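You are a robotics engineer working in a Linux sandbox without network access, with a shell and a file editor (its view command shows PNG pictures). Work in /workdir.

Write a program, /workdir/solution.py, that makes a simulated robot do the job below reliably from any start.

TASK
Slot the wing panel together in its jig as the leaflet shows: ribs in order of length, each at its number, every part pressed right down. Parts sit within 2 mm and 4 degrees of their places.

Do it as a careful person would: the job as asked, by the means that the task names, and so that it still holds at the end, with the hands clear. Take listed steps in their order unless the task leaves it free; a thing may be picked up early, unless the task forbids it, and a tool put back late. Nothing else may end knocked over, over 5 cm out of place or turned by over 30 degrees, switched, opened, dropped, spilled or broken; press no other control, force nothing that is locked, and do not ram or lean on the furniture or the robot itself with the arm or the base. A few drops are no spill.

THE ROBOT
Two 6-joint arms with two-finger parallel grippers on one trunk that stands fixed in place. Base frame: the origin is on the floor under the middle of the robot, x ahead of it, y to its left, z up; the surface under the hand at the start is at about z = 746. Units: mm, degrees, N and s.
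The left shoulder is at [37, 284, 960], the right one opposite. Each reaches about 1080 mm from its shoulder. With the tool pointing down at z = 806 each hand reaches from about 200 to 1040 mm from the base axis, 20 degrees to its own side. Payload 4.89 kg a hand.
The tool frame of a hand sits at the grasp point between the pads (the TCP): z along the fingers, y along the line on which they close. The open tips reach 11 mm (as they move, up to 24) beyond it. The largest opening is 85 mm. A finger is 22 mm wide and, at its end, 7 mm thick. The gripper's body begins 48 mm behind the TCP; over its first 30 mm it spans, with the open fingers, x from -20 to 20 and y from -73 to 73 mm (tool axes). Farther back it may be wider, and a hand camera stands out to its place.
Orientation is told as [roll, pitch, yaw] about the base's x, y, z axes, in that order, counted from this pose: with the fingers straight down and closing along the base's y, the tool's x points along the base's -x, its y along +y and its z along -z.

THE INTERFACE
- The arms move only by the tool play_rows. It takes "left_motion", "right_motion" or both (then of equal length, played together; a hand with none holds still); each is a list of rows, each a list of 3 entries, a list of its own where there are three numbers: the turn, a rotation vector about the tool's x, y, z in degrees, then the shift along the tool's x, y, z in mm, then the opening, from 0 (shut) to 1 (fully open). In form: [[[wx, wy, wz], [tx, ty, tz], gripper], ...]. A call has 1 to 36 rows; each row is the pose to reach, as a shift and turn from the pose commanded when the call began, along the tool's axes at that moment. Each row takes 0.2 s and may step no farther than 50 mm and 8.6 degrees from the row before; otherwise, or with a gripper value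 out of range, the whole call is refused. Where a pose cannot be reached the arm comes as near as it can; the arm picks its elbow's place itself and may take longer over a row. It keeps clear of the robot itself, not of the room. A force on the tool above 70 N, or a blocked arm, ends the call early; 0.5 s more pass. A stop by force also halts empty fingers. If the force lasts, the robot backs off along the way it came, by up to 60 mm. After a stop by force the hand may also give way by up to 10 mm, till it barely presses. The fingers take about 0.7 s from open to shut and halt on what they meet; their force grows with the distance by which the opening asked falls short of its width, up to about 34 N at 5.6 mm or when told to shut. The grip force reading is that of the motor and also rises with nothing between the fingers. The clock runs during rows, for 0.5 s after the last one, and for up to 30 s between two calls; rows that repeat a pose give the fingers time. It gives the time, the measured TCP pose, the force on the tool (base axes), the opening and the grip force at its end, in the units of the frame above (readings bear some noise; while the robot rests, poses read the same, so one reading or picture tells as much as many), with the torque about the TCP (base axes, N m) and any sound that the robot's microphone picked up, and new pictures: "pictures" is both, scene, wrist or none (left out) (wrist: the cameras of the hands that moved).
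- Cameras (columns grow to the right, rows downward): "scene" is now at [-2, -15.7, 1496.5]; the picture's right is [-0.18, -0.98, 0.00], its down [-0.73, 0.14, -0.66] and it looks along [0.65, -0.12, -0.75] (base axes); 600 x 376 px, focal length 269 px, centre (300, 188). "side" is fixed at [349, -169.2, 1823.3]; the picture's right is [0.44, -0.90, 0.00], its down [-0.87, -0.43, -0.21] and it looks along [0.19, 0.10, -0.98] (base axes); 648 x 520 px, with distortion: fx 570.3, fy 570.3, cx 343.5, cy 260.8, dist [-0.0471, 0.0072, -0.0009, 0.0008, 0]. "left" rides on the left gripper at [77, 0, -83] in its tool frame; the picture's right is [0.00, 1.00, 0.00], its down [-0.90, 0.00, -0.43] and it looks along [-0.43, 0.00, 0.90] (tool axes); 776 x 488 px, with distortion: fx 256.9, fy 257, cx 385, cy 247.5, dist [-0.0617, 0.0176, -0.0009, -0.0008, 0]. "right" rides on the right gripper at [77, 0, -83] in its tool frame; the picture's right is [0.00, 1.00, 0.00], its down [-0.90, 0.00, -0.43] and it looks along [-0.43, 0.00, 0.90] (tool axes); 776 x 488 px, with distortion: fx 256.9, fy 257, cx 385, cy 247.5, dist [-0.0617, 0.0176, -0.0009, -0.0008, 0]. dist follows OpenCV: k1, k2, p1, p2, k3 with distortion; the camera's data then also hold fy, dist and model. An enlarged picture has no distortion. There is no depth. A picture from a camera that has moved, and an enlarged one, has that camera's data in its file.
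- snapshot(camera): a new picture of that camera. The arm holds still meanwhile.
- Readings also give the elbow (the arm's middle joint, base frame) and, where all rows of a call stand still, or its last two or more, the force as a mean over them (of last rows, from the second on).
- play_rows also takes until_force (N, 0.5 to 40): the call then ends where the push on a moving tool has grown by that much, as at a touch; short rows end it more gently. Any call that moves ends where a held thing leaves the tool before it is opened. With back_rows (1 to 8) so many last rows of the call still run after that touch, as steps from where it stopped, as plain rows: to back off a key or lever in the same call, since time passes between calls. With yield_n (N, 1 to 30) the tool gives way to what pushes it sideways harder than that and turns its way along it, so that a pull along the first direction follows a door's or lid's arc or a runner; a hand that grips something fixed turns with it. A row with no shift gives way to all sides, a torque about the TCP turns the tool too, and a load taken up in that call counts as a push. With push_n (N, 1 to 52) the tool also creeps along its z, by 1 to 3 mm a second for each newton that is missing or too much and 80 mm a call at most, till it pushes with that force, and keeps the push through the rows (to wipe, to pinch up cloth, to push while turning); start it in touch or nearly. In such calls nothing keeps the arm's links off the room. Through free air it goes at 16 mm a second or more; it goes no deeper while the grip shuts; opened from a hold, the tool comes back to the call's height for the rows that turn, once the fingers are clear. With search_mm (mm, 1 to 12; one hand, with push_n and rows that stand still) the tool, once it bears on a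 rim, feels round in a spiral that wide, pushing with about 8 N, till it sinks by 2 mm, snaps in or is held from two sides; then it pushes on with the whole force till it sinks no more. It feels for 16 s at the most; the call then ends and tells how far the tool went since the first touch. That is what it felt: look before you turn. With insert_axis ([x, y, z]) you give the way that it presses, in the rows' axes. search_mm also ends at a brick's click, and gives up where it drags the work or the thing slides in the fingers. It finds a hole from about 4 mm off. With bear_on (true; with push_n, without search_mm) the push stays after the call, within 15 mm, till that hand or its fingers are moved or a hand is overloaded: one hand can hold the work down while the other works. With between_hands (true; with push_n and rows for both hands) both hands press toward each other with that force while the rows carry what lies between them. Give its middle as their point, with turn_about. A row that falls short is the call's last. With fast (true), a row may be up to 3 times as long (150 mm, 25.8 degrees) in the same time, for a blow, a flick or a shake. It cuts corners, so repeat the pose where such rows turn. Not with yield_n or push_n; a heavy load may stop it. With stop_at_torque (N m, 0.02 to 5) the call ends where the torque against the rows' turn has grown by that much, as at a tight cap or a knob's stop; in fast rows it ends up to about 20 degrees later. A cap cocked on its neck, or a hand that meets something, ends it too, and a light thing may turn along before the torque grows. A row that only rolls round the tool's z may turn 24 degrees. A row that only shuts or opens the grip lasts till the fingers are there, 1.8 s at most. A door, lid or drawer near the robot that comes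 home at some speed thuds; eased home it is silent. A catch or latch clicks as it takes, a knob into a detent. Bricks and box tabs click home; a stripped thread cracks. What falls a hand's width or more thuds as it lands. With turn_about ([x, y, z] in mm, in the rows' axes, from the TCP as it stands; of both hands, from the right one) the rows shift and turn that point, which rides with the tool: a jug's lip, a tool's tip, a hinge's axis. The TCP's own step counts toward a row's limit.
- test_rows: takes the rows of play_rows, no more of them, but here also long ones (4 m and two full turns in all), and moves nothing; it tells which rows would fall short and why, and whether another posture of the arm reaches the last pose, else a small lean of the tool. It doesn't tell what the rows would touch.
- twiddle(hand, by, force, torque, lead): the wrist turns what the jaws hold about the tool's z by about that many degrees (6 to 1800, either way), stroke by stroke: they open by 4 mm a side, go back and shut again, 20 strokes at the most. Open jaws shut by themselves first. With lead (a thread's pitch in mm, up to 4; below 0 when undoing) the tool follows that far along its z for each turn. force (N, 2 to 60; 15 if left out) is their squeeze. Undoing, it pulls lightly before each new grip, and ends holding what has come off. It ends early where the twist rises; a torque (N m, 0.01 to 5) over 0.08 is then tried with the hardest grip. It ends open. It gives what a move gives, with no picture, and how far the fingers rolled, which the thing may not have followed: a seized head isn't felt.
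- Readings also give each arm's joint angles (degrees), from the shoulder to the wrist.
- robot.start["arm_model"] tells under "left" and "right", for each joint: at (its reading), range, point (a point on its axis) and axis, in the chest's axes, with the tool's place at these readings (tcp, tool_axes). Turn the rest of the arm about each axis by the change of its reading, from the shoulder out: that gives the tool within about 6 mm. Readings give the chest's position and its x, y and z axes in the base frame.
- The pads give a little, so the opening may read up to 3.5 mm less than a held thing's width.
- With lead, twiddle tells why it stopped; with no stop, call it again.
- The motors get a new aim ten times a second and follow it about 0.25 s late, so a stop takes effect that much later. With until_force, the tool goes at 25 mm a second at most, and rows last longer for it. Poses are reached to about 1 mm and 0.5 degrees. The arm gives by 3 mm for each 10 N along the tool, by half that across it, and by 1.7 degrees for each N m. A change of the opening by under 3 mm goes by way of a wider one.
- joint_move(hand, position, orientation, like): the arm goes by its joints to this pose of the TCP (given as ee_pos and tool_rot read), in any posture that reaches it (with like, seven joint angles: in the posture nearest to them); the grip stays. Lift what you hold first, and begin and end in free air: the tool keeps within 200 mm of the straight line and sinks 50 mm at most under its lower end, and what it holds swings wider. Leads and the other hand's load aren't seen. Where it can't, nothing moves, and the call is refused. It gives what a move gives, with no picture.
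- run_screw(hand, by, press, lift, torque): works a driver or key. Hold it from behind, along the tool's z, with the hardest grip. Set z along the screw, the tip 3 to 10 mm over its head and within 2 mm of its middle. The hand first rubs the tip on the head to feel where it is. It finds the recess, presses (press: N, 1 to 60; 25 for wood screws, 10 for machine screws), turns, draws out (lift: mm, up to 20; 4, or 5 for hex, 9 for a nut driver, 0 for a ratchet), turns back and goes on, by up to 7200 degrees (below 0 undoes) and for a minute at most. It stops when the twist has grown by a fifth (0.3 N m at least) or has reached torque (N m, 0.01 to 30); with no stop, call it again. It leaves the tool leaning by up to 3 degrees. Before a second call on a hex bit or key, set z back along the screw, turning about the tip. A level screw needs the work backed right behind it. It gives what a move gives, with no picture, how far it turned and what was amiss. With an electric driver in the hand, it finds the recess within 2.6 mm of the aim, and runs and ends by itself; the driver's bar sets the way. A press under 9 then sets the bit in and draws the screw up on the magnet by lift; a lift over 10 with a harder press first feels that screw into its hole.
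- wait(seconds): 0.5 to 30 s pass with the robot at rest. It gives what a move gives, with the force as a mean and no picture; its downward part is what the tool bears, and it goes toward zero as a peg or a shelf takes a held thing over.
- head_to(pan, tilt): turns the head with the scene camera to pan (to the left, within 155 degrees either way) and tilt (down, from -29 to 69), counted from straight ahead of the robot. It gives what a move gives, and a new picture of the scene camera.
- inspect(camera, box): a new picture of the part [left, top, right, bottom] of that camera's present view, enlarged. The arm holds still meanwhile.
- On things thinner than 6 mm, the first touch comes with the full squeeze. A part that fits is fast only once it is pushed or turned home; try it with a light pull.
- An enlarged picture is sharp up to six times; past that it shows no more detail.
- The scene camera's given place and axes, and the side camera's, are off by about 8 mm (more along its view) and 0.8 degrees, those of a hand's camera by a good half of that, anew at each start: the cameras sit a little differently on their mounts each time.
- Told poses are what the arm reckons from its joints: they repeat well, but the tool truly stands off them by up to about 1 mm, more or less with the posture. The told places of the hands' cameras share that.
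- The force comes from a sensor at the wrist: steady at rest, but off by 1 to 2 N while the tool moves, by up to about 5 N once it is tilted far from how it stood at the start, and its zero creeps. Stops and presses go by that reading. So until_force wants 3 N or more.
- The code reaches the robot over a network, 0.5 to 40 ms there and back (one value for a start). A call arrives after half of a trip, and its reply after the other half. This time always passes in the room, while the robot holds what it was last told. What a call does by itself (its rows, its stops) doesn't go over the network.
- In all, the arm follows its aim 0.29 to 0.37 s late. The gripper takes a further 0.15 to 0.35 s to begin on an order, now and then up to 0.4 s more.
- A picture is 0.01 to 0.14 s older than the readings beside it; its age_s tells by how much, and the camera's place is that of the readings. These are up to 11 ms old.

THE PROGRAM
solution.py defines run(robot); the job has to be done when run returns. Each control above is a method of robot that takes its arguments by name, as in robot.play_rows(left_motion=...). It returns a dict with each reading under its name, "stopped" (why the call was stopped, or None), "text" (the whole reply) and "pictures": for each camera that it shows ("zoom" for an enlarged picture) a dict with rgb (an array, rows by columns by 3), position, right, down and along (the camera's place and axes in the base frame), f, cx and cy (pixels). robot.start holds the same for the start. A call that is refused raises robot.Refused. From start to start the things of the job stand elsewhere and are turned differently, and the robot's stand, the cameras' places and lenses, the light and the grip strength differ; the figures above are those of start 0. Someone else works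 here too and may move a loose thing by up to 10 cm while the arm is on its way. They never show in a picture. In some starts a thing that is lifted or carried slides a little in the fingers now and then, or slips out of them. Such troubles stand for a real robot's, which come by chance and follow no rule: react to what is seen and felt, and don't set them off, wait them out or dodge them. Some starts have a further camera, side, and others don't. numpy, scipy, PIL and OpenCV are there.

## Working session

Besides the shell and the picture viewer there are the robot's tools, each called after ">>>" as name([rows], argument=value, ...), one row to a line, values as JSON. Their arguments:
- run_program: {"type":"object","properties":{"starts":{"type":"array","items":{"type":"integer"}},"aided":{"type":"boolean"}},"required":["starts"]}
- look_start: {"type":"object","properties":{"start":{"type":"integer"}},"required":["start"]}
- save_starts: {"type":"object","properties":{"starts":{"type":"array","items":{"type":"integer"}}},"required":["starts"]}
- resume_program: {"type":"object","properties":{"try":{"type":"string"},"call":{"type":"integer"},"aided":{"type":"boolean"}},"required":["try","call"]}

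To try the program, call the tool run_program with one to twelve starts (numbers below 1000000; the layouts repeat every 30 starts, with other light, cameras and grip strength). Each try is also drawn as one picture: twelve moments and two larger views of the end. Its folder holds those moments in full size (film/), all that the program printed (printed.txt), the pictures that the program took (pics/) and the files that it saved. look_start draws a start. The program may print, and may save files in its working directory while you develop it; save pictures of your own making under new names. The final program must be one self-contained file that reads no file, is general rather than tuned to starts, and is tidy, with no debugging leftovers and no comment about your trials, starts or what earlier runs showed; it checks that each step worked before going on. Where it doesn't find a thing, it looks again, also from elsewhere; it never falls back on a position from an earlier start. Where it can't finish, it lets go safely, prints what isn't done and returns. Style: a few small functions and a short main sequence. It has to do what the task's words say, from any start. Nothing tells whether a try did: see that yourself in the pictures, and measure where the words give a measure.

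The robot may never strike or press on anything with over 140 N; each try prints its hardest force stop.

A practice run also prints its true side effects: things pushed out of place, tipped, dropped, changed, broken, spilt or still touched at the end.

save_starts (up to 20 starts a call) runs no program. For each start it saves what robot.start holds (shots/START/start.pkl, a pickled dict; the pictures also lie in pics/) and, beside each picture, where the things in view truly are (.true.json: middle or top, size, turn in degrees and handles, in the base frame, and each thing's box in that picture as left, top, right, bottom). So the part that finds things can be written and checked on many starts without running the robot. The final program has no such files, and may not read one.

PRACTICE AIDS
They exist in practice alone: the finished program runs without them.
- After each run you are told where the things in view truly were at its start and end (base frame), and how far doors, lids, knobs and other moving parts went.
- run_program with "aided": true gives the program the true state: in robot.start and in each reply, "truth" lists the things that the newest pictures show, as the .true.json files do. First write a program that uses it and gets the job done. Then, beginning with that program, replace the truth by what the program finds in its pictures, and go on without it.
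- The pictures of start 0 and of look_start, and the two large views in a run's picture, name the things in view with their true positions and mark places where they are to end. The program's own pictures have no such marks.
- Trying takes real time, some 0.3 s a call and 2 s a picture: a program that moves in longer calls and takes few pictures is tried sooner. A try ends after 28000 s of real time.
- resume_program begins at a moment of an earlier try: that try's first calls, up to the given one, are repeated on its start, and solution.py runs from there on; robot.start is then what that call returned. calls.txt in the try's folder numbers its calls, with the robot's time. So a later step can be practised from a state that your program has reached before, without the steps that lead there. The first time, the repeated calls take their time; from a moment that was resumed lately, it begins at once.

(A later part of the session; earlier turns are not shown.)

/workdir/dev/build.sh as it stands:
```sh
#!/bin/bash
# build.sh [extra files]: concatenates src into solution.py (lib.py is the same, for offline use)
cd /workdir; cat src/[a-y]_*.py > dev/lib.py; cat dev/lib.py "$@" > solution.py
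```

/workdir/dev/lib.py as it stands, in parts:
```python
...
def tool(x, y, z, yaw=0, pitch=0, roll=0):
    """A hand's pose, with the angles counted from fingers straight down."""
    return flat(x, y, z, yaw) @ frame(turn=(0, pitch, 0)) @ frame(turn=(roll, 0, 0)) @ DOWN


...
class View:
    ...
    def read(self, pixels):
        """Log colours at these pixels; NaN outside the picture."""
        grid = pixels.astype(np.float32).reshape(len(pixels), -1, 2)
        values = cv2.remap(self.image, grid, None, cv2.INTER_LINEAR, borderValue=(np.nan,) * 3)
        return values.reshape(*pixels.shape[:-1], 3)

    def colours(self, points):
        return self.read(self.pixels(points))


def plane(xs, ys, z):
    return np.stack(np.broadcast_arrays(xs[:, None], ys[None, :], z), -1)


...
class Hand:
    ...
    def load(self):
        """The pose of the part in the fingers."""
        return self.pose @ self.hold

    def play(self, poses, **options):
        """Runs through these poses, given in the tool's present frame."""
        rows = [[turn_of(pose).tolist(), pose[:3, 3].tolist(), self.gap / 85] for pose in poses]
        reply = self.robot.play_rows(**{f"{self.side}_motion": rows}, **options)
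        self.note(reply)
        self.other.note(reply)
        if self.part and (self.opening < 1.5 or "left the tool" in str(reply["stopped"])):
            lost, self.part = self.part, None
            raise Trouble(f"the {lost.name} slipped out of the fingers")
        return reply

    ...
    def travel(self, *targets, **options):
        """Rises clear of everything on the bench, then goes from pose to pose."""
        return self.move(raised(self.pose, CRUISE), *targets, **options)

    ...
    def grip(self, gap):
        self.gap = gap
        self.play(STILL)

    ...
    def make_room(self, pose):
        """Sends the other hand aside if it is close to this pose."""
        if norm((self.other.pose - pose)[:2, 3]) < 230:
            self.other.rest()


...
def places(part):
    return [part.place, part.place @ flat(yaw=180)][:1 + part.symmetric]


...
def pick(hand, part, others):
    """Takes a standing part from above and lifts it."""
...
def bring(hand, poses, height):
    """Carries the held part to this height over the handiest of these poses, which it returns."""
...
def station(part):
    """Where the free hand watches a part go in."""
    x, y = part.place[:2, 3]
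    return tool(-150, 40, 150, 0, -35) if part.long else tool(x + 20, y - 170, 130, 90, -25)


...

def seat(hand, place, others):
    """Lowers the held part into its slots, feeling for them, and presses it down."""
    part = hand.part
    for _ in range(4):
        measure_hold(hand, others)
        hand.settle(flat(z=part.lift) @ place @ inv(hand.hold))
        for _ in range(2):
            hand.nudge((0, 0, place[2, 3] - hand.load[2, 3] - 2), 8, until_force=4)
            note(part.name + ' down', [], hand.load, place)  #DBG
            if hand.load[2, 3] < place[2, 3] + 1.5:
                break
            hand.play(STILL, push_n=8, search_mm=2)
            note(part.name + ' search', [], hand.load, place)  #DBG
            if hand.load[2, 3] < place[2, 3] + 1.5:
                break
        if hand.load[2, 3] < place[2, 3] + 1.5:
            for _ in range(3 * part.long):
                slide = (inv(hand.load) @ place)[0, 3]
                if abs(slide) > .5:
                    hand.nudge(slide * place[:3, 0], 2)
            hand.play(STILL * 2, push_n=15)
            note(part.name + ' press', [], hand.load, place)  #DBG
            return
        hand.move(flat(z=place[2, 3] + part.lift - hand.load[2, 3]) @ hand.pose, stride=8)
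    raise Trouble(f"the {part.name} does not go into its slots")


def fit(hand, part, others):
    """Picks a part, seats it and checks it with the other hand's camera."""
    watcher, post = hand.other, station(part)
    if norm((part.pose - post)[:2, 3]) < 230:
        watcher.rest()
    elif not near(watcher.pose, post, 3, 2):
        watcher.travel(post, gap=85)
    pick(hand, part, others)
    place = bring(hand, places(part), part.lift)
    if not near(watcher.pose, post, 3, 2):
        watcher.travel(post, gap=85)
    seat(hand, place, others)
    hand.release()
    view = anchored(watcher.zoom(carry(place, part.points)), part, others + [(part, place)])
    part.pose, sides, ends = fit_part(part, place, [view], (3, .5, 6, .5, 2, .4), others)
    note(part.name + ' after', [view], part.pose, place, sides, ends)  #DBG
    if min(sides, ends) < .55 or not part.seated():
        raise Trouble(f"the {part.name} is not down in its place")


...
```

View /workdir/pics/s.png

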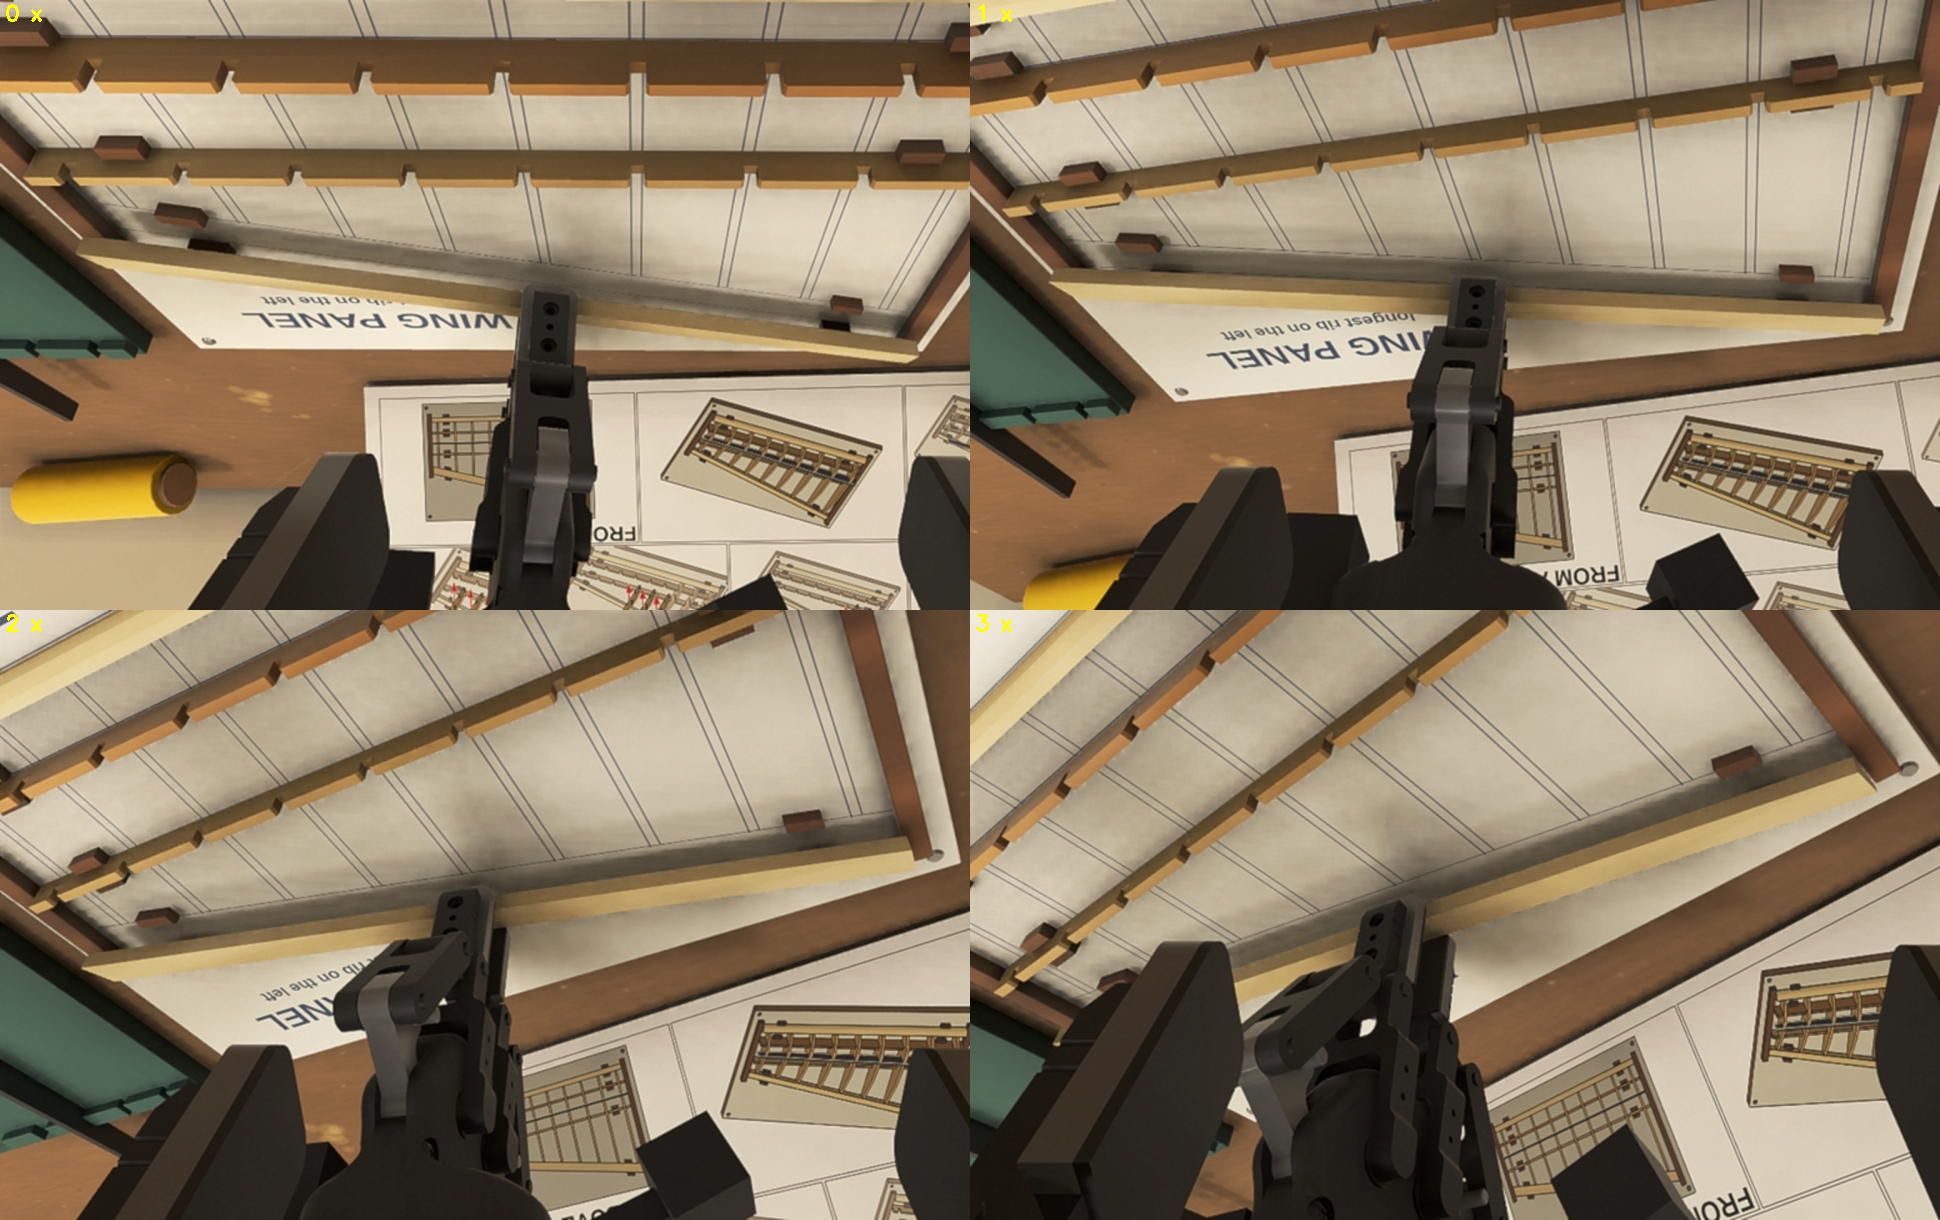

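```bash
cd /workdir; python - <<'E'
p='/workdir/src/g_work.py'; s=open(p).read()
s=s.replace("tool(-150, 40, 150, 0, -35) if part.long","tool(x - 140, 55, 185, -8, -26) if part.long")
a=s.index("    watcher, post = hand.other, station(part)"); b=s.index("    seat(hand, place, others)")
s=s[:a]+"""    watcher = hand.other
    hand.make_room(part.place)
    pick(hand, part, others)
    place = bring(hand, places(part), part.lift)
    watcher.travel(station(part), gap=85)
"""+s[b:]
open(p,'w').write(s)
p='/workdir/src/e_hand.py'; s=open(p).read()
s=s.replace("""            lost, self.part = self.part, None
""","""            lost, self.part = self.part, None
            self.grip(20)
""")
open(p,'w').write(s)
E
dev/build.sh dev/dbg.py dev/base3.py
cd dev; cat > t3.py <<'E'
exec(open('/workdir/dev/lib.py').read()); exec(open('/workdir/dev/dbg.py').read())
rows=[]
for run,k,vi in (('017_start27',0,0),('017_start21',0,0),('017_start26',0,3),('017_start3',0,1)):
    e=[e for e in load('../runs/'+run) if e['tag']=='survey'][k]; v=e['views'][vi]
    im=v.image
    white=np.nanmedian(v.colours(plane(np.arange(0,200,5.),np.arange(-150,150,5.),0)).reshape(-1,3),0)
    table=np.nanmedian(v.colours(plane(np.arange(-120,-60,5.),np.arange(-300,300,5.),-12)).reshape(-1,3),0)
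    print(run,np.exp(white),np.exp(table),table-white)
    d=cv2.GaussianBlur(im,(0,0),.6)-table
    br=d[...,1]; ye=d[...,1]-d[...,2]; rd=d[...,0]-d[...,1]
    f=lambda a,s: np.clip(128+a*s,0,255).astype(np.uint8)
    g=lambda a: cv2.cvtColor(a,cv2.COLOR_GRAY2BGR)
    rows.append(np.hstack([g(f(br,150)),g(f(ye,400)),g(f(rd,500))])[20:370])
cv2.imwrite('/workdir/pics/s.png',np.vstack(rows))
E
python t3.py
```

```text
017_start27 [203.56 191.25 160.42] [134.76 101.93  69.87] [-0.41 -0.63 -0.83]
017_start21 [244.16 232.65 208.72] [162.74 122.91  89.68] [-0.41 -0.64 -0.84]
017_start26 [266.74 265.93 249.32] [160.95 122.55  92.  ] [-0.51 -0.77 -1.  ]
017_start3 [260.   243.14 210.41] [160.69 119.74  84.62] [-0.48 -0.71 -0.91]
```

View /workdir/pics/s.png

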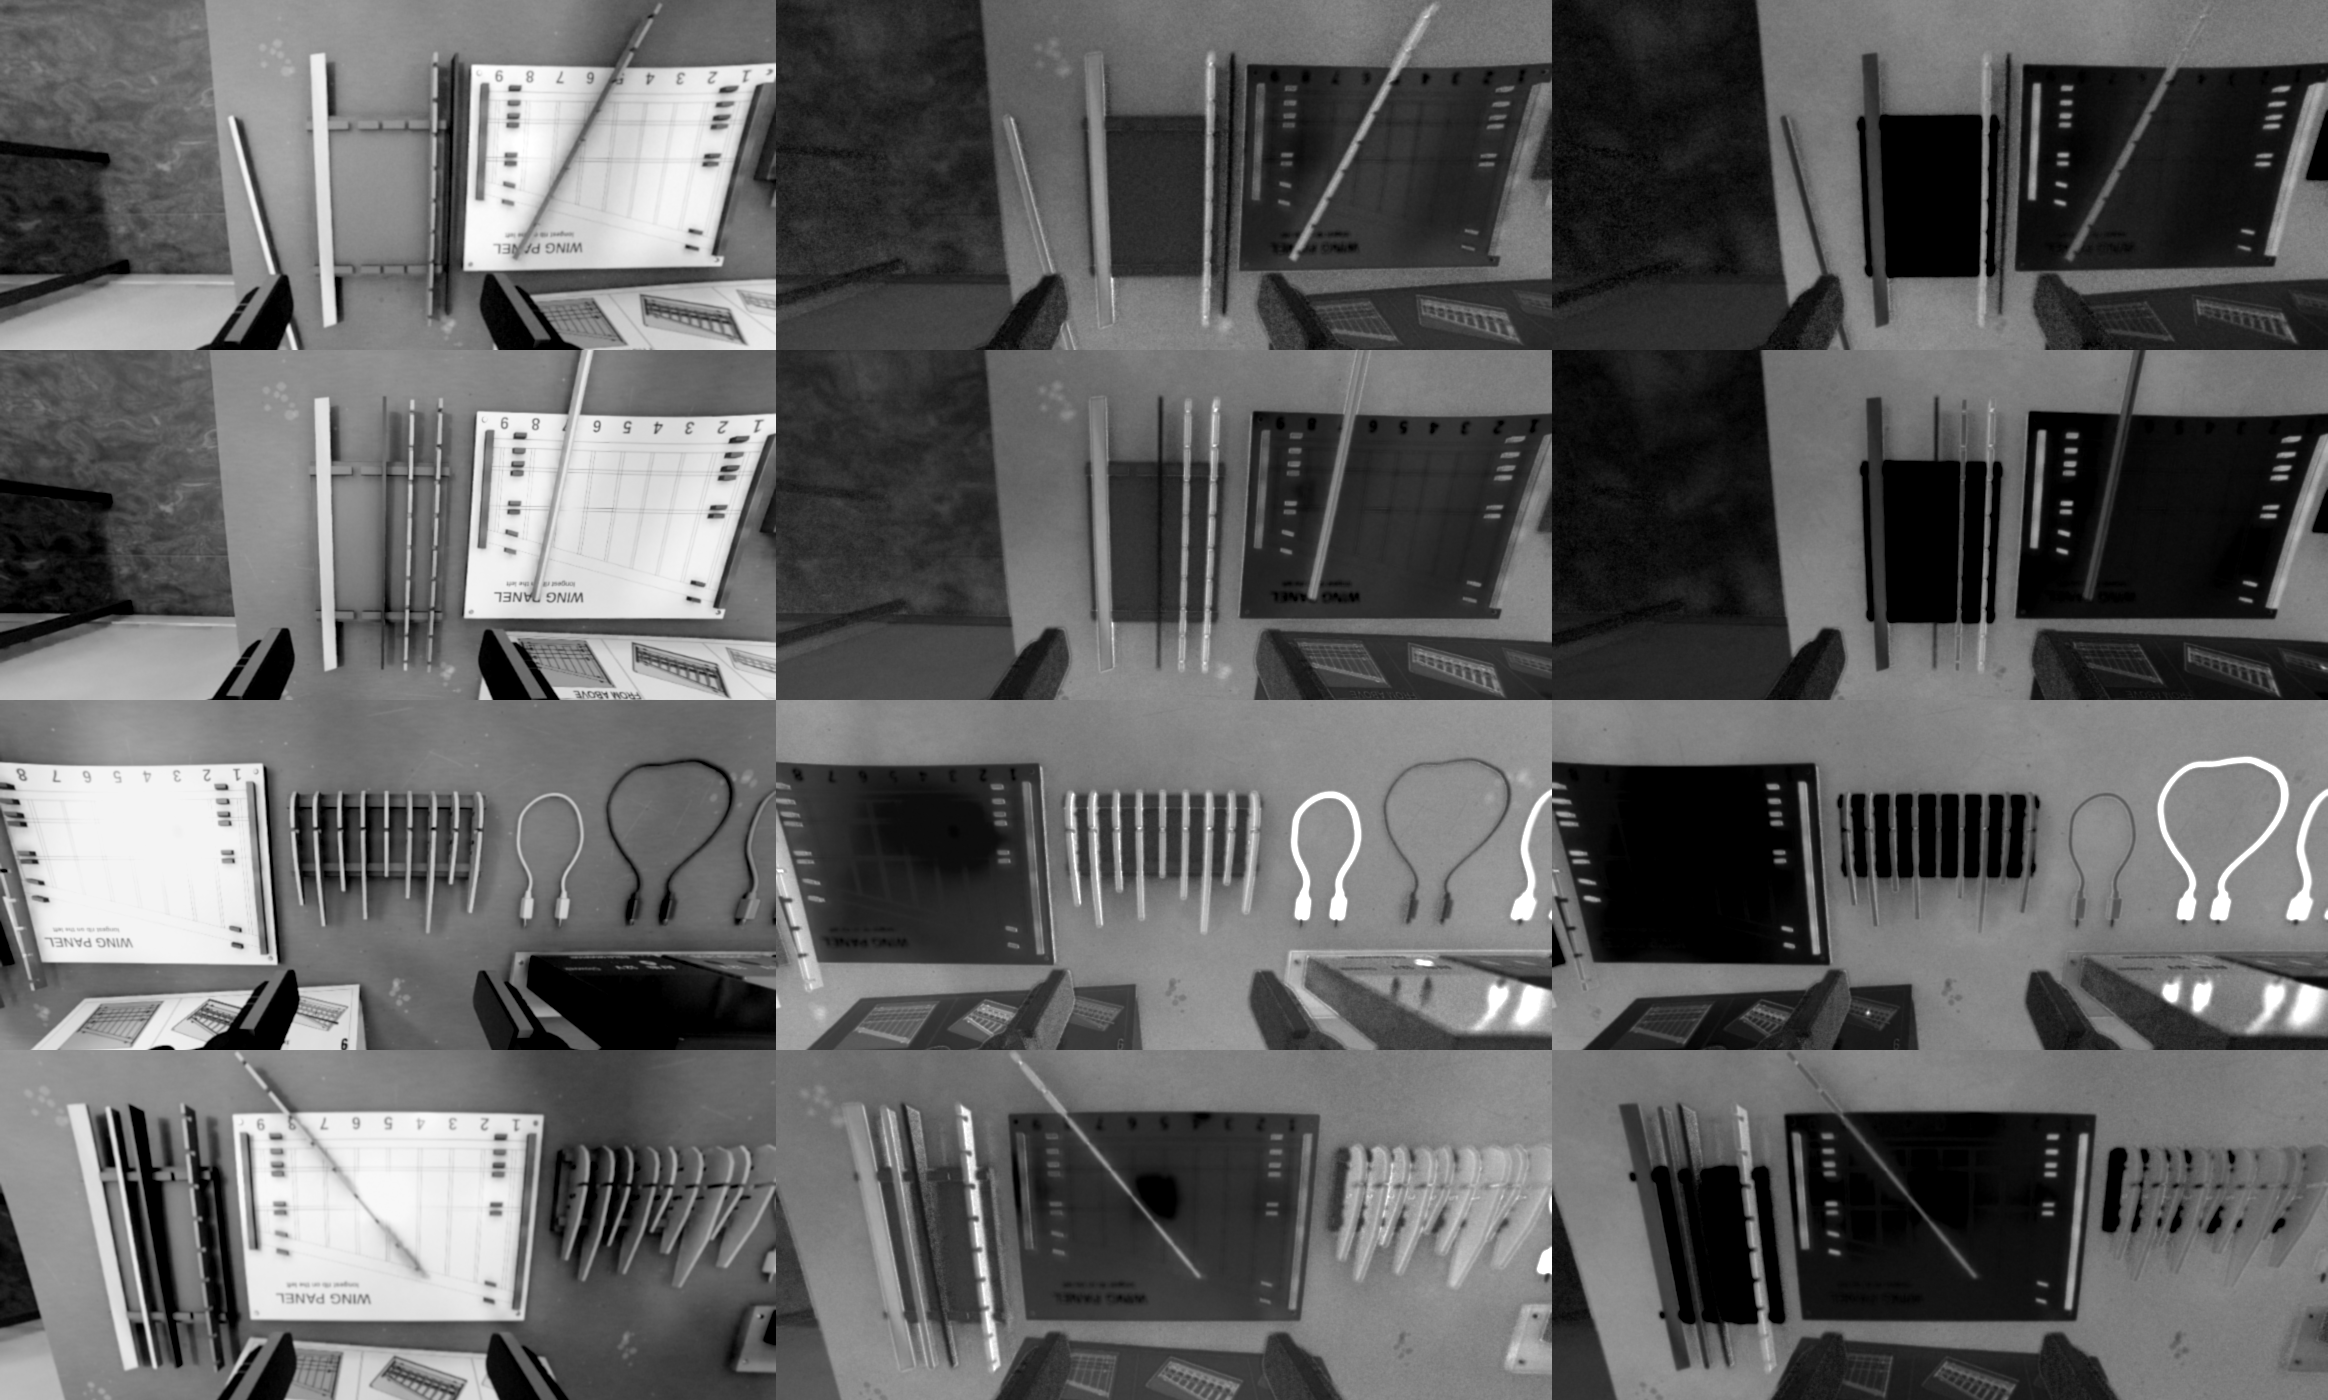

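```bash
cd /workdir && ls -la . src dev runs && wc -l src/*.py dev/*.py
```

```text
.:
total 76
drwxr-xr-x  8 agent agent  4096 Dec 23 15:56 .
drwxr-xr-x 22 root  root   4096 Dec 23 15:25 ..
drwxr-xr-x  2 agent agent  4096 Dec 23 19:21 dev
drwxr-xr-x  2 agent agent  4096 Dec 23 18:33 pics
drwxr-xr-x 23 agent agent  4096 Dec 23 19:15 runs
drwxr-xr-x 32 agent agent  4096 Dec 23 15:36 shots
-rw-r--r--  1 agent agent 37024 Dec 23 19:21 solution.py
drwxr-xr-x  2 agent agent  4096 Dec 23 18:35 src
drwxr-xr-x  3 agent agent  4096 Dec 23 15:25 start0

dev:
total 116
drwxr-xr-x 2 agent agent  4096 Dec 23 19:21 .
drwxr-xr-x 8 agent agent  4096 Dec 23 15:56 ..
-rw-r--r-- 1 agent agent  3626 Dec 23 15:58 base1.py
-rw-r--r-- 1 agent agent  5797 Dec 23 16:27 base2.py
-rw-r--r-- 1 agent agent  2472 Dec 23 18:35 base3.py
-rwxr-xr-x 1 agent agent   190 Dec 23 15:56 build.sh
-rw-r--r-- 1 agent agent  4341 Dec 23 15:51 cal0.py
-rw-r--r-- 1 agent agent  3301 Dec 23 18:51 dbg.py
-rw-r--r-- 1 agent agent  1670 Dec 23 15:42 explore_head.py
-rw-r--r-- 1 agent agent 31251 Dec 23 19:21 lib.py
-rw-r--r-- 1 agent agent   384 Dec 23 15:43 mont.py
-rw-r--r-- 1 agent agent   680 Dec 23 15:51 p1.py
-rw-r--r-- 1 agent agent   448 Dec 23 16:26 p2.py
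-rw-r--r-- 1 agent agent   463 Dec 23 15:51 prof.py
-rw-r--r-- 1 agent agent   710 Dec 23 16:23 show.py
-rw-r--r-- 1 agent agent   810 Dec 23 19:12 sum.py
-rw-r--r-- 1 agent agent   779 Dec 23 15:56 t1.py
-rw-r--r-- 1 agent agent  1215 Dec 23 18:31 t2.py
-rw-r--r-- 1 agent agent   892 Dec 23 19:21 t3.py
-rw-r--r-- 1 agent agent   655 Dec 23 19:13 x1.py

runs:
total 92
drwxr-xr-x 23 agent agent 4096 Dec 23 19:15 .
drwxr-xr-x  8 agent agent 4096 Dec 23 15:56 ..
drwxr-xr-x  4 agent agent 4096 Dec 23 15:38 003_start2
drwxr-xr-x  3 agent agent 4096 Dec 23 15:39 004_start27
drwxr-xr-x  4 agent agent 4096 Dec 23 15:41 005_start2
drwxr-xr-x  4 agent agent 4096 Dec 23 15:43 006_start2
drwxr-xr-x  4 agent agent 4096 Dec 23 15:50 007_start2
drwxr-xr-x  4 agent agent 4096 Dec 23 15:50 007_start7
drwxr-xr-x  4 agent agent 4096 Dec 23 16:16 008_start2
drwxr-xr-x  4 agent agent 4096 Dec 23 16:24 009_start2
drwxr-xr-x  4 agent agent 4096 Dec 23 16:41 010_start15
drwxr-xr-x  4 agent agent 4096 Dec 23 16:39 010_start2
drwxr-xr-x  3 agent agent 4096 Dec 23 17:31 011_start15
drwxr-xr-x  3 agent agent 4096 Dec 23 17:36 012_start15
drwxr-xr-x  3 agent agent 4096 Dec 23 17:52 013_start15
drwxr-xr-x  3 agent agent 4096 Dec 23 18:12 014_start15
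drwxr-xr-x  3 agent agent 4096 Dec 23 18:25 015_start15
drwxr-xr-x  4 agent agent 4096 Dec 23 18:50 016_start16
drwxr-xr-x  4 agent agent 4096 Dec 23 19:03 017_start21
drwxr-xr-x  4 agent agent 4096 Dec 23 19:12 017_start26
drwxr-xr-x  4 agent agent 4096 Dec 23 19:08 017_start27
drwxr-xr-x  4 agent agent 4096 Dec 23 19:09 017_start3
drwxr-xr-x  4 agent agent 4096 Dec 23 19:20 018_start26

src:
total 48
drwxr-xr-x 2 agent agent 4096 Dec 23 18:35 .
drwxr-xr-x 8 agent agent 4096 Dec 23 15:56 ..
-rw-r--r-- 1 agent agent 1771 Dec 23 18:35 a_geom.py
-rw-r--r-- 1 agent agent 5919 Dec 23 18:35 b_kit.py
-rw-r--r-- 1 agent agent 5548 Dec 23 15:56 c_view.py
-rw-r--r-- 1 agent agent 3969 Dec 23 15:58 d_fit.py
-rw-r--r-- 1 agent agent 6920 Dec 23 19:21 e_hand.py
-rw-r--r-- 1 agent agent 7124 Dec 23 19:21 g_work.py
   65 src/a_geom.py
  115 src/b_kit.py
  121 src/c_view.py
   73 src/d_fit.py
  151 src/e_hand.py
  154 src/g_work.py
   69 dev/base1.py
  105 dev/base2.py
   45 dev/base3.py
   82 dev/cal0.py
   63 dev/dbg.py
   38 dev/explore_head.py
  679 dev/lib.py
    9 dev/mont.py
   14 dev/p1.py
   10 dev/p2.py
   10 dev/prof.py
   13 dev/show.py
   14 dev/sum.py
   14 dev/t1.py
   23 dev/t2.py
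   14 dev/t3.py
   12 dev/x1.py
 1893 total
```

```bash
cd /workdir && cat src/a_geom.py src/b_kit.py src/c_view.py
```

```text
"""Slots the wing panel together in its jig.

Both hand cameras are calibrated on the plan that is printed on the jig, and all work is then
done in the jig's frame: x along the ribs from their noses, y towards rib 1, z up from the
board. Units are mm, degrees and N.
"""
import cv2
import numpy as np
from numpy.linalg import inv, norm
from scipy.ndimage import gaussian_filter1d
from scipy.optimize import least_squares
from scipy.spatial.transform import Rotation


class Trouble(Exception):
    """A step did not work."""


# ---------------------------------------------------------------- frames

def frame(shift=(0, 0, 0), turn=(0, 0, 0)):
    """The pose with this shift and this rotation vector."""
    pose = np.eye(4)
    pose[:3, :3] = Rotation.from_rotvec(turn, degrees=True).as_matrix()
    pose[:3, 3] = shift
    return pose


def flat(x=0, y=0, z=0, yaw=0):
    return frame((x, y, z), (0, 0, yaw))


def turn_of(pose):
    return Rotation.from_matrix(pose[:3, :3]).as_rotvec(degrees=True)


def yaw_of(pose):
    return np.degrees(np.arctan2(pose[1, 0], pose[0, 0]))


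def carry(pose, points):
    return np.asarray(points, float) @ pose[:3, :3].T + pose[:3, 3]


def near(pose, other, mm, degrees):
    return norm((pose - other)[:3, 3]) < mm and norm(turn_of(inv(pose) @ other)) < degrees


def raised(pose, z):
    """The pose, lifted to at least this height."""
    return flat(z=max(0, z - pose[2, 3])) @ pose


def unit(vectors):
    return vectors / (norm(vectors, axis=-1, keepdims=True) + 1e-12)


DOWN = frame(turn=(0, 180, 0))


def tool(x, y, z, yaw=0, pitch=0, roll=0):
    """A hand's pose, with the angles counted from fingers straight down."""
    return flat(x, y, z, yaw) @ frame(turn=(0, pitch, 0)) @ frame(turn=(roll, 0, 0)) @ DOWN


# ---------------------------------------------------------------- the kit

STATIONS = 152.0 - 38 * np.arange(9)
SWEEP = np.degrees(np.arctan2(9, 38))
TABLE = -12.0
TIP = 24.0


class Solid:
    """A prism: an outline in the x-z plane with a depth along y, then mapped by axes."""

    def __init__(self, outline, depth, axes=np.eye(3)):
        self.outline, self.axes = np.array(outline, float), np.array(axes, float)
        self.low = np.insert(self.outline.min(0), 1, -depth / 2)
        self.high = np.insert(self.outline.max(0), 1, depth / 2)
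        mask = np.zeros((np.ceil(np.ptp(self.outline, axis=0)[::-1] * 4) + 3).astype(int), np.uint8)
        cv2.fillPoly(mask, [np.round((self.outline - self.low[::2]) * 4 + 1).astype(np.int32)], 1)
        self.mask = cv2.erode(mask, np.ones((3, 3)))

    def hides(self, pose, points, eye):
        """Which points this solid, standing at pose, hides from the eye."""
        start, end = (carry(inv(pose), p) @ inv(self.axes).T for p in (points, eye))
        ray = end - start + 1e-9
        bounds = (np.array([self.low + .05, self.high - .05])[:, None] - start) / ray
        enter, leave = np.maximum(bounds.min(0).max(1), 0), np.minimum(bounds.max(0).min(1), 1)
        hit = enter < leave
        share = np.linspace(enter[hit], leave[hit], 15)[..., None]
        cells = (((start[hit] + share * ray[hit]) - self.low) * 4 + 1.5).astype(int)
        hit[hit] = self.mask[cells[..., 2], cells[..., 0]].any(0)
        return hit


class Part(Solid):
    """A piece of the kit: x along it, y across, z up. It knows its edges and its place."""

    def __init__(self, name, place, outline, depth, axes=np.eye(3), bevel=0.0, grip=(0, .7), lift=14, symmetric=False):
        super().__init__(outline, depth, axes)
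        self.name, self.place, self.grip, self.lift, self.symmetric = name, place, grip, lift, symmetric
        self.pose = None
        corners, half = np.insert(self.outline, 1, 0, axis=1), np.array([0, depth / 2, 0])
        self.corners = np.r_[corners - half, corners + half] @ self.axes.T
        self.length, self.width, self.height = np.ptp(self.corners, axis=0)
        self.long = self.length > 200
        outward = unit(np.cross([0, 1, 0], np.roll(corners, -1, 0) - corners))
        corners[:, 2] = np.maximum(corners[:, 2], bevel)
        edges = [(c + s * half, run, n, (0, s, 0)) for s in (-1, 1)
                 for c, run, n in zip(corners, np.roll(corners, -1, 0) - corners, outward) if norm(run) > 3]
        edges += [(c - half, 2 * half, n, m) for c, n, m in zip(corners, outward, np.roll(outward, 1, 0))
                  if n @ m < .89]
        rows = []
        for start, run, one, other in edges:
            count = int(max(2, norm(run) / (6 if norm(run) > 20 else 2)))
            rows += [(start + run * (k + .5) / count, run, one, other) for k in range(count)]
        points, runs, *normals = np.array(rows).transpose(1, 0, 2)
        self.points, self.tangents = points @ self.axes.T, unit(runs @ self.axes.T)
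        self.normals = unit(np.array(normals) @ inv(self.axes))

    def seated(self):
        """Whether it was last seen right down in its place."""
        if self.pose is None:
            return False
        turned = self.symmetric and self.pose[:3, 0] @ self.place[:3, 0] < 0
        errors = carry(self.pose @ flat(yaw=180 * turned), self.corners) - carry(self.place, self.corners)
        return norm(errors[:, :2].mean(0)) < 1.7 and abs(errors[:, :2]).max() < 4 and errors[:, 2].max() < 1.8


def notched_spar(name, height, x):
    notch = [(3.2, height), (2.2, height - 1), (2.2, height / 2)]
    notch += [(-a, b) for a, b in notch[::-1]]
    top = [(y + a, b) for y in STATIONS for a, b in notch]
    outline = [(-165, 0), (165, 0), (165, height), *top, (-165, height)]
    return Part(name, flat(x, 0, 0, 90), outline, 4, grip=(0, 2), symmetric=True)


def edge_strip(name, place, length, top, skew=0.0):
    side = top[0][0]
    section = [(-side, 1), (1 - side, 0), (side - 1, 0), (side, 1), *top]
    return Part(name, place, section, length, [[skew, 1, 0], [1, 0, 0], [0, 0, 1]])


def rib(number):
    length, height = 180 - 9 * number, 31 - number
    nose, tail = -45.4, length - 45.4
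    under = [(x + a, b) for x, depth in ((-22, 9.2), (24, 6.7))
             for a, b in ((-2.2, 0), (-2.2, depth), (2.2, depth), (2.2, 0))]
    outline = [(nose, 0), *under, (tail, 0), (tail, 8.5), (.74 * length - 62, .82 * height),
               (8, .98 * height), (2.2, .985 * height), (2.2, 11), (-2.2, 11), (-2.2, .993 * height),
               (-9.5, height), (-23.5, .96 * height), (-36, .8 * height), (nose, .46 * height)]
    return Part(f"rib {number}", flat(46, STATIONS[number - 1]), outline, 4, bevel=1, grip=(1, 8), lift=23)


def kit():
    """The parts in the leaflet's order."""
    return [notched_spar("main spar", 18, 24), notched_spar("rear spar", 13, 70),
            edge_strip("leading edge", flat(-5, 0, 0, 90), 330, [(5, 5.2), (3, 9), (-1, 11.5), (-5, 12)]),
            edge_strip("trailing edge", flat(144.2, 0, 0, 90 - SWEEP), 339.1, [(7.8, 8.4), (-7.8, 4)], -9 / 38),
            *(rib(number) for number in range(1, 10)),
            Part("top spar", flat(46, 0, 11, 90), [(-165, 0), (165, 0), (165, 20.3), (-165, 11.8)], 4,
                 bevel=.9, grip=(19, 3), lift=24)]


def printed_plan():
    """Points between the plan's double lines: x, y, the direction across, the lines' distance."""
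    rows = [(x, y, 0, 1, 4) for k, y in enumerate(STATIONS) for x in np.arange(8, 165 - 9 * k, 6)
            if min(abs(x - 24), abs(x - 70)) > 7]
    rows += [(x, y - along, 1, 0, gap) for x, gap in ((-5, 10), (24, 4), (70, 4))
             for y in STATIONS[1:7] for along in (9, 15, 22, 29)]
    across = unit(np.array([38, -9]))
    rows += [(144.2 + y * 9 / 38, y, *across, 15.6) for y in np.arange(-112, 113, 7)]
    return np.array(rows)


PLAN = printed_plan()


# ---------------------------------------------------------------- pictures and the jig

class View:
    """A picture with its camera's pose."""

    def __init__(self, picture):
        self.told = np.eye(4)
        axes = np.transpose([picture["right"], picture["down"], picture["along"]])
        self.told[:3, :3] = Rotation.from_matrix(axes).as_matrix()
        self.told[:3, 3] = picture["position"]
        self.pose = self.told
        self.focal = np.array([picture["f"], picture.get("fy", picture["f"])])
        self.centre = np.array([picture["cx"], picture["cy"]]) - .5
        self.dist = picture.get("dist", np.zeros(5))
        self.image = np.log(picture["rgb"].astype(np.float32) + 12)
        self.blinds = []

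    @property
    def eye(self):
        return self.pose[:3, 3]

    def pixels(self, points):
        local = carry(inv(self.pose), points)
        depth = np.maximum(local[..., 2], 1e-3)
        x, y = local[..., 0] / depth, local[..., 1] / depth
        k1, k2, p1, p2 = self.dist[:4]
        r2 = np.minimum(x * x + y * y, 5)
        radial = 1 + k1 * r2 + k2 * r2 * r2
        bent = np.stack([x * radial + 2 * p1 * x * y + p2 * (r2 + 2 * x * x),
                         y * radial + 2 * p2 * x * y + p1 * (r2 + 2 * y * y)], -1)
        return np.clip(bent * self.focal + self.centre, -9e3, 9e3)

    def read(self, pixels):
        """Log colours at these pixels; NaN outside the picture."""
        grid = pixels.astype(np.float32).reshape(len(pixels), -1, 2)
        values = cv2.remap(self.image, grid, None, cv2.INTER_LINEAR, borderValue=(np.nan,) * 3)
        return values.reshape(*pixels.shape[:-1], 3)

    def colours(self, points):
        return self.read(self.pixels(points))


def plane(xs, ys, z):
    return np.stack(np.broadcast_arrays(xs[:, None], ys[None, :], z), -1)


def peak(values, index):
    """The offset of a sampled peak from its index."""
    before, at, after = values[index - 1:index + 2]
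    return (after - before) / (2 * (2 * at - before - after) + 1e-9)


def spot_board(view, z):
    """The score and rough pose of the white board with its two fences, near the height z."""
    cell, centre = 5.0, np.array([88, 0, 0])
    xs, ys = np.arange(150, 1250, cell), np.arange(-900, 900, cell)
    blue = view.colours(plane(xs, ys, z))[..., 2]
    blue = np.nan_to_num(blue, nan=np.nanmedian(blue))
    span = np.arange(-48, 49) * cell
    best = (0, None)
    for yaw in np.arange(-40, 41, 2):
        x, y, _ = np.moveaxis(carry(flat(yaw=-yaw), plane(span, span, 0)) + centre, -1, 0)
        board = (abs(x - 88) < 127) & (abs(y) < 185)
        fence = (abs(abs(y) - 171) < 6) & (x > -20) & (x < np.where(y > 0, 205, 122))
        rim = (abs(x - 88) < 152) & (abs(y) < 207)
        wanted = np.where(board & ~fence, 1 / (board & ~fence).sum(), 0)
        wanted -= np.where(rim & (wanted == 0), 1 / (rim & (wanted == 0)).sum(), 0)
        score = cv2.matchTemplate(blue, wanted.astype(np.float32), cv2.TM_CCORR)
        row, col = np.unravel_index(score.argmax(), score.shape)
        if score[row, col] > best[0]:
            best = score[row, col], flat(xs[row + 48], ys[col + 48], z, yaw) @ flat(*-centre)
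    return best


def plan_rays(view, reach):
    """Finds the printed double lines near where they should be: their numbers and rays."""
    across = np.arange(-reach - 11, reach + 11.1, .25)
    shifts = np.arange(-reach, reach + .1, .25)
    middle, normal = np.insert(PLAN[:, :2], 2, 0, 1), np.insert(PLAN[:, 2:4], 2, 0, 1)
    grid = (middle[:, None, None] + normal[:, None, None] * across[:, None, None]
            + np.cross(normal, [0, 0, 1])[:, None, None] * np.arange(-2, 3)[:, None])
    grey = view.colours(grid).mean((2, 3))
    lines = np.maximum(gaussian_filter1d(grey, 2.4, order=2) * 16, 0)
    paper = gaussian_filter1d(grey, 4)
    numbers, found = [], []
    for i, gap in enumerate(PLAN[:, 4]):
        pair = np.sqrt(np.interp(shifts - gap / 2, across, lines[i]) * np.interp(shifts + gap / 2, across, lines[i]))
        k = pair.argmax()
        around = paper[i, abs(across - shifts[k]) < gap / 2 + 2]
        if 0 < k < len(shifts) - 1 and pair[k] > .015 and around.min() > 4.2 and np.ptp(around) < .35:
            numbers.append(i)
            found.append(middle[i] + normal[i] * (shifts[k] + peak(pair, k) / 4))
    return np.array(numbers, int), carry(inv(view.pose), np.reshape(found, (-1, 3)))


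def plan_misses(camera, numbers, rays):
    rays = rays @ camera[:3, :3].T
    hits = camera[:2, 3] - rays[:, :2] * (camera[2, 3] / rays[:, 2:])
    return ((hits - PLAN[numbers, :2]) * PLAN[numbers, 2:4]).sum(1)


def fit_plan(views, jig, mount):
    """Fits the jig's pose and the camera's error on its mount to the plan in these views."""
    def poses(v):
        return jig @ flat(*v[:4]), frame(v[4:7], v[7:])

    def misses(v):
        board, error = poses(v)
        return np.concatenate([plan_misses(inv(board) @ view.told @ error, *found)
                               for view, found in zip(views, seen)])

    values = np.r_[0, 0, 0, 0, mount[:3, 3], turn_of(mount)]
    for reach in (13, 9, 4, 2, 1.5):
        for view in views:
            view.pose = inv(poses(values)[0]) @ view.told @ poses(values)[1]
        seen = [plan_rays(view, reach) for view in views]
        values = least_squares(lambda v: np.r_[misses(v), v[4:7] * .02, v[7:] * .2, v[:4] * .002], values,
                               loss="cauchy", f_scale=reach / 8).x
    return *poses(values), np.sum(abs(misses(values)) < .4) / len(views) / len(PLAN)
```

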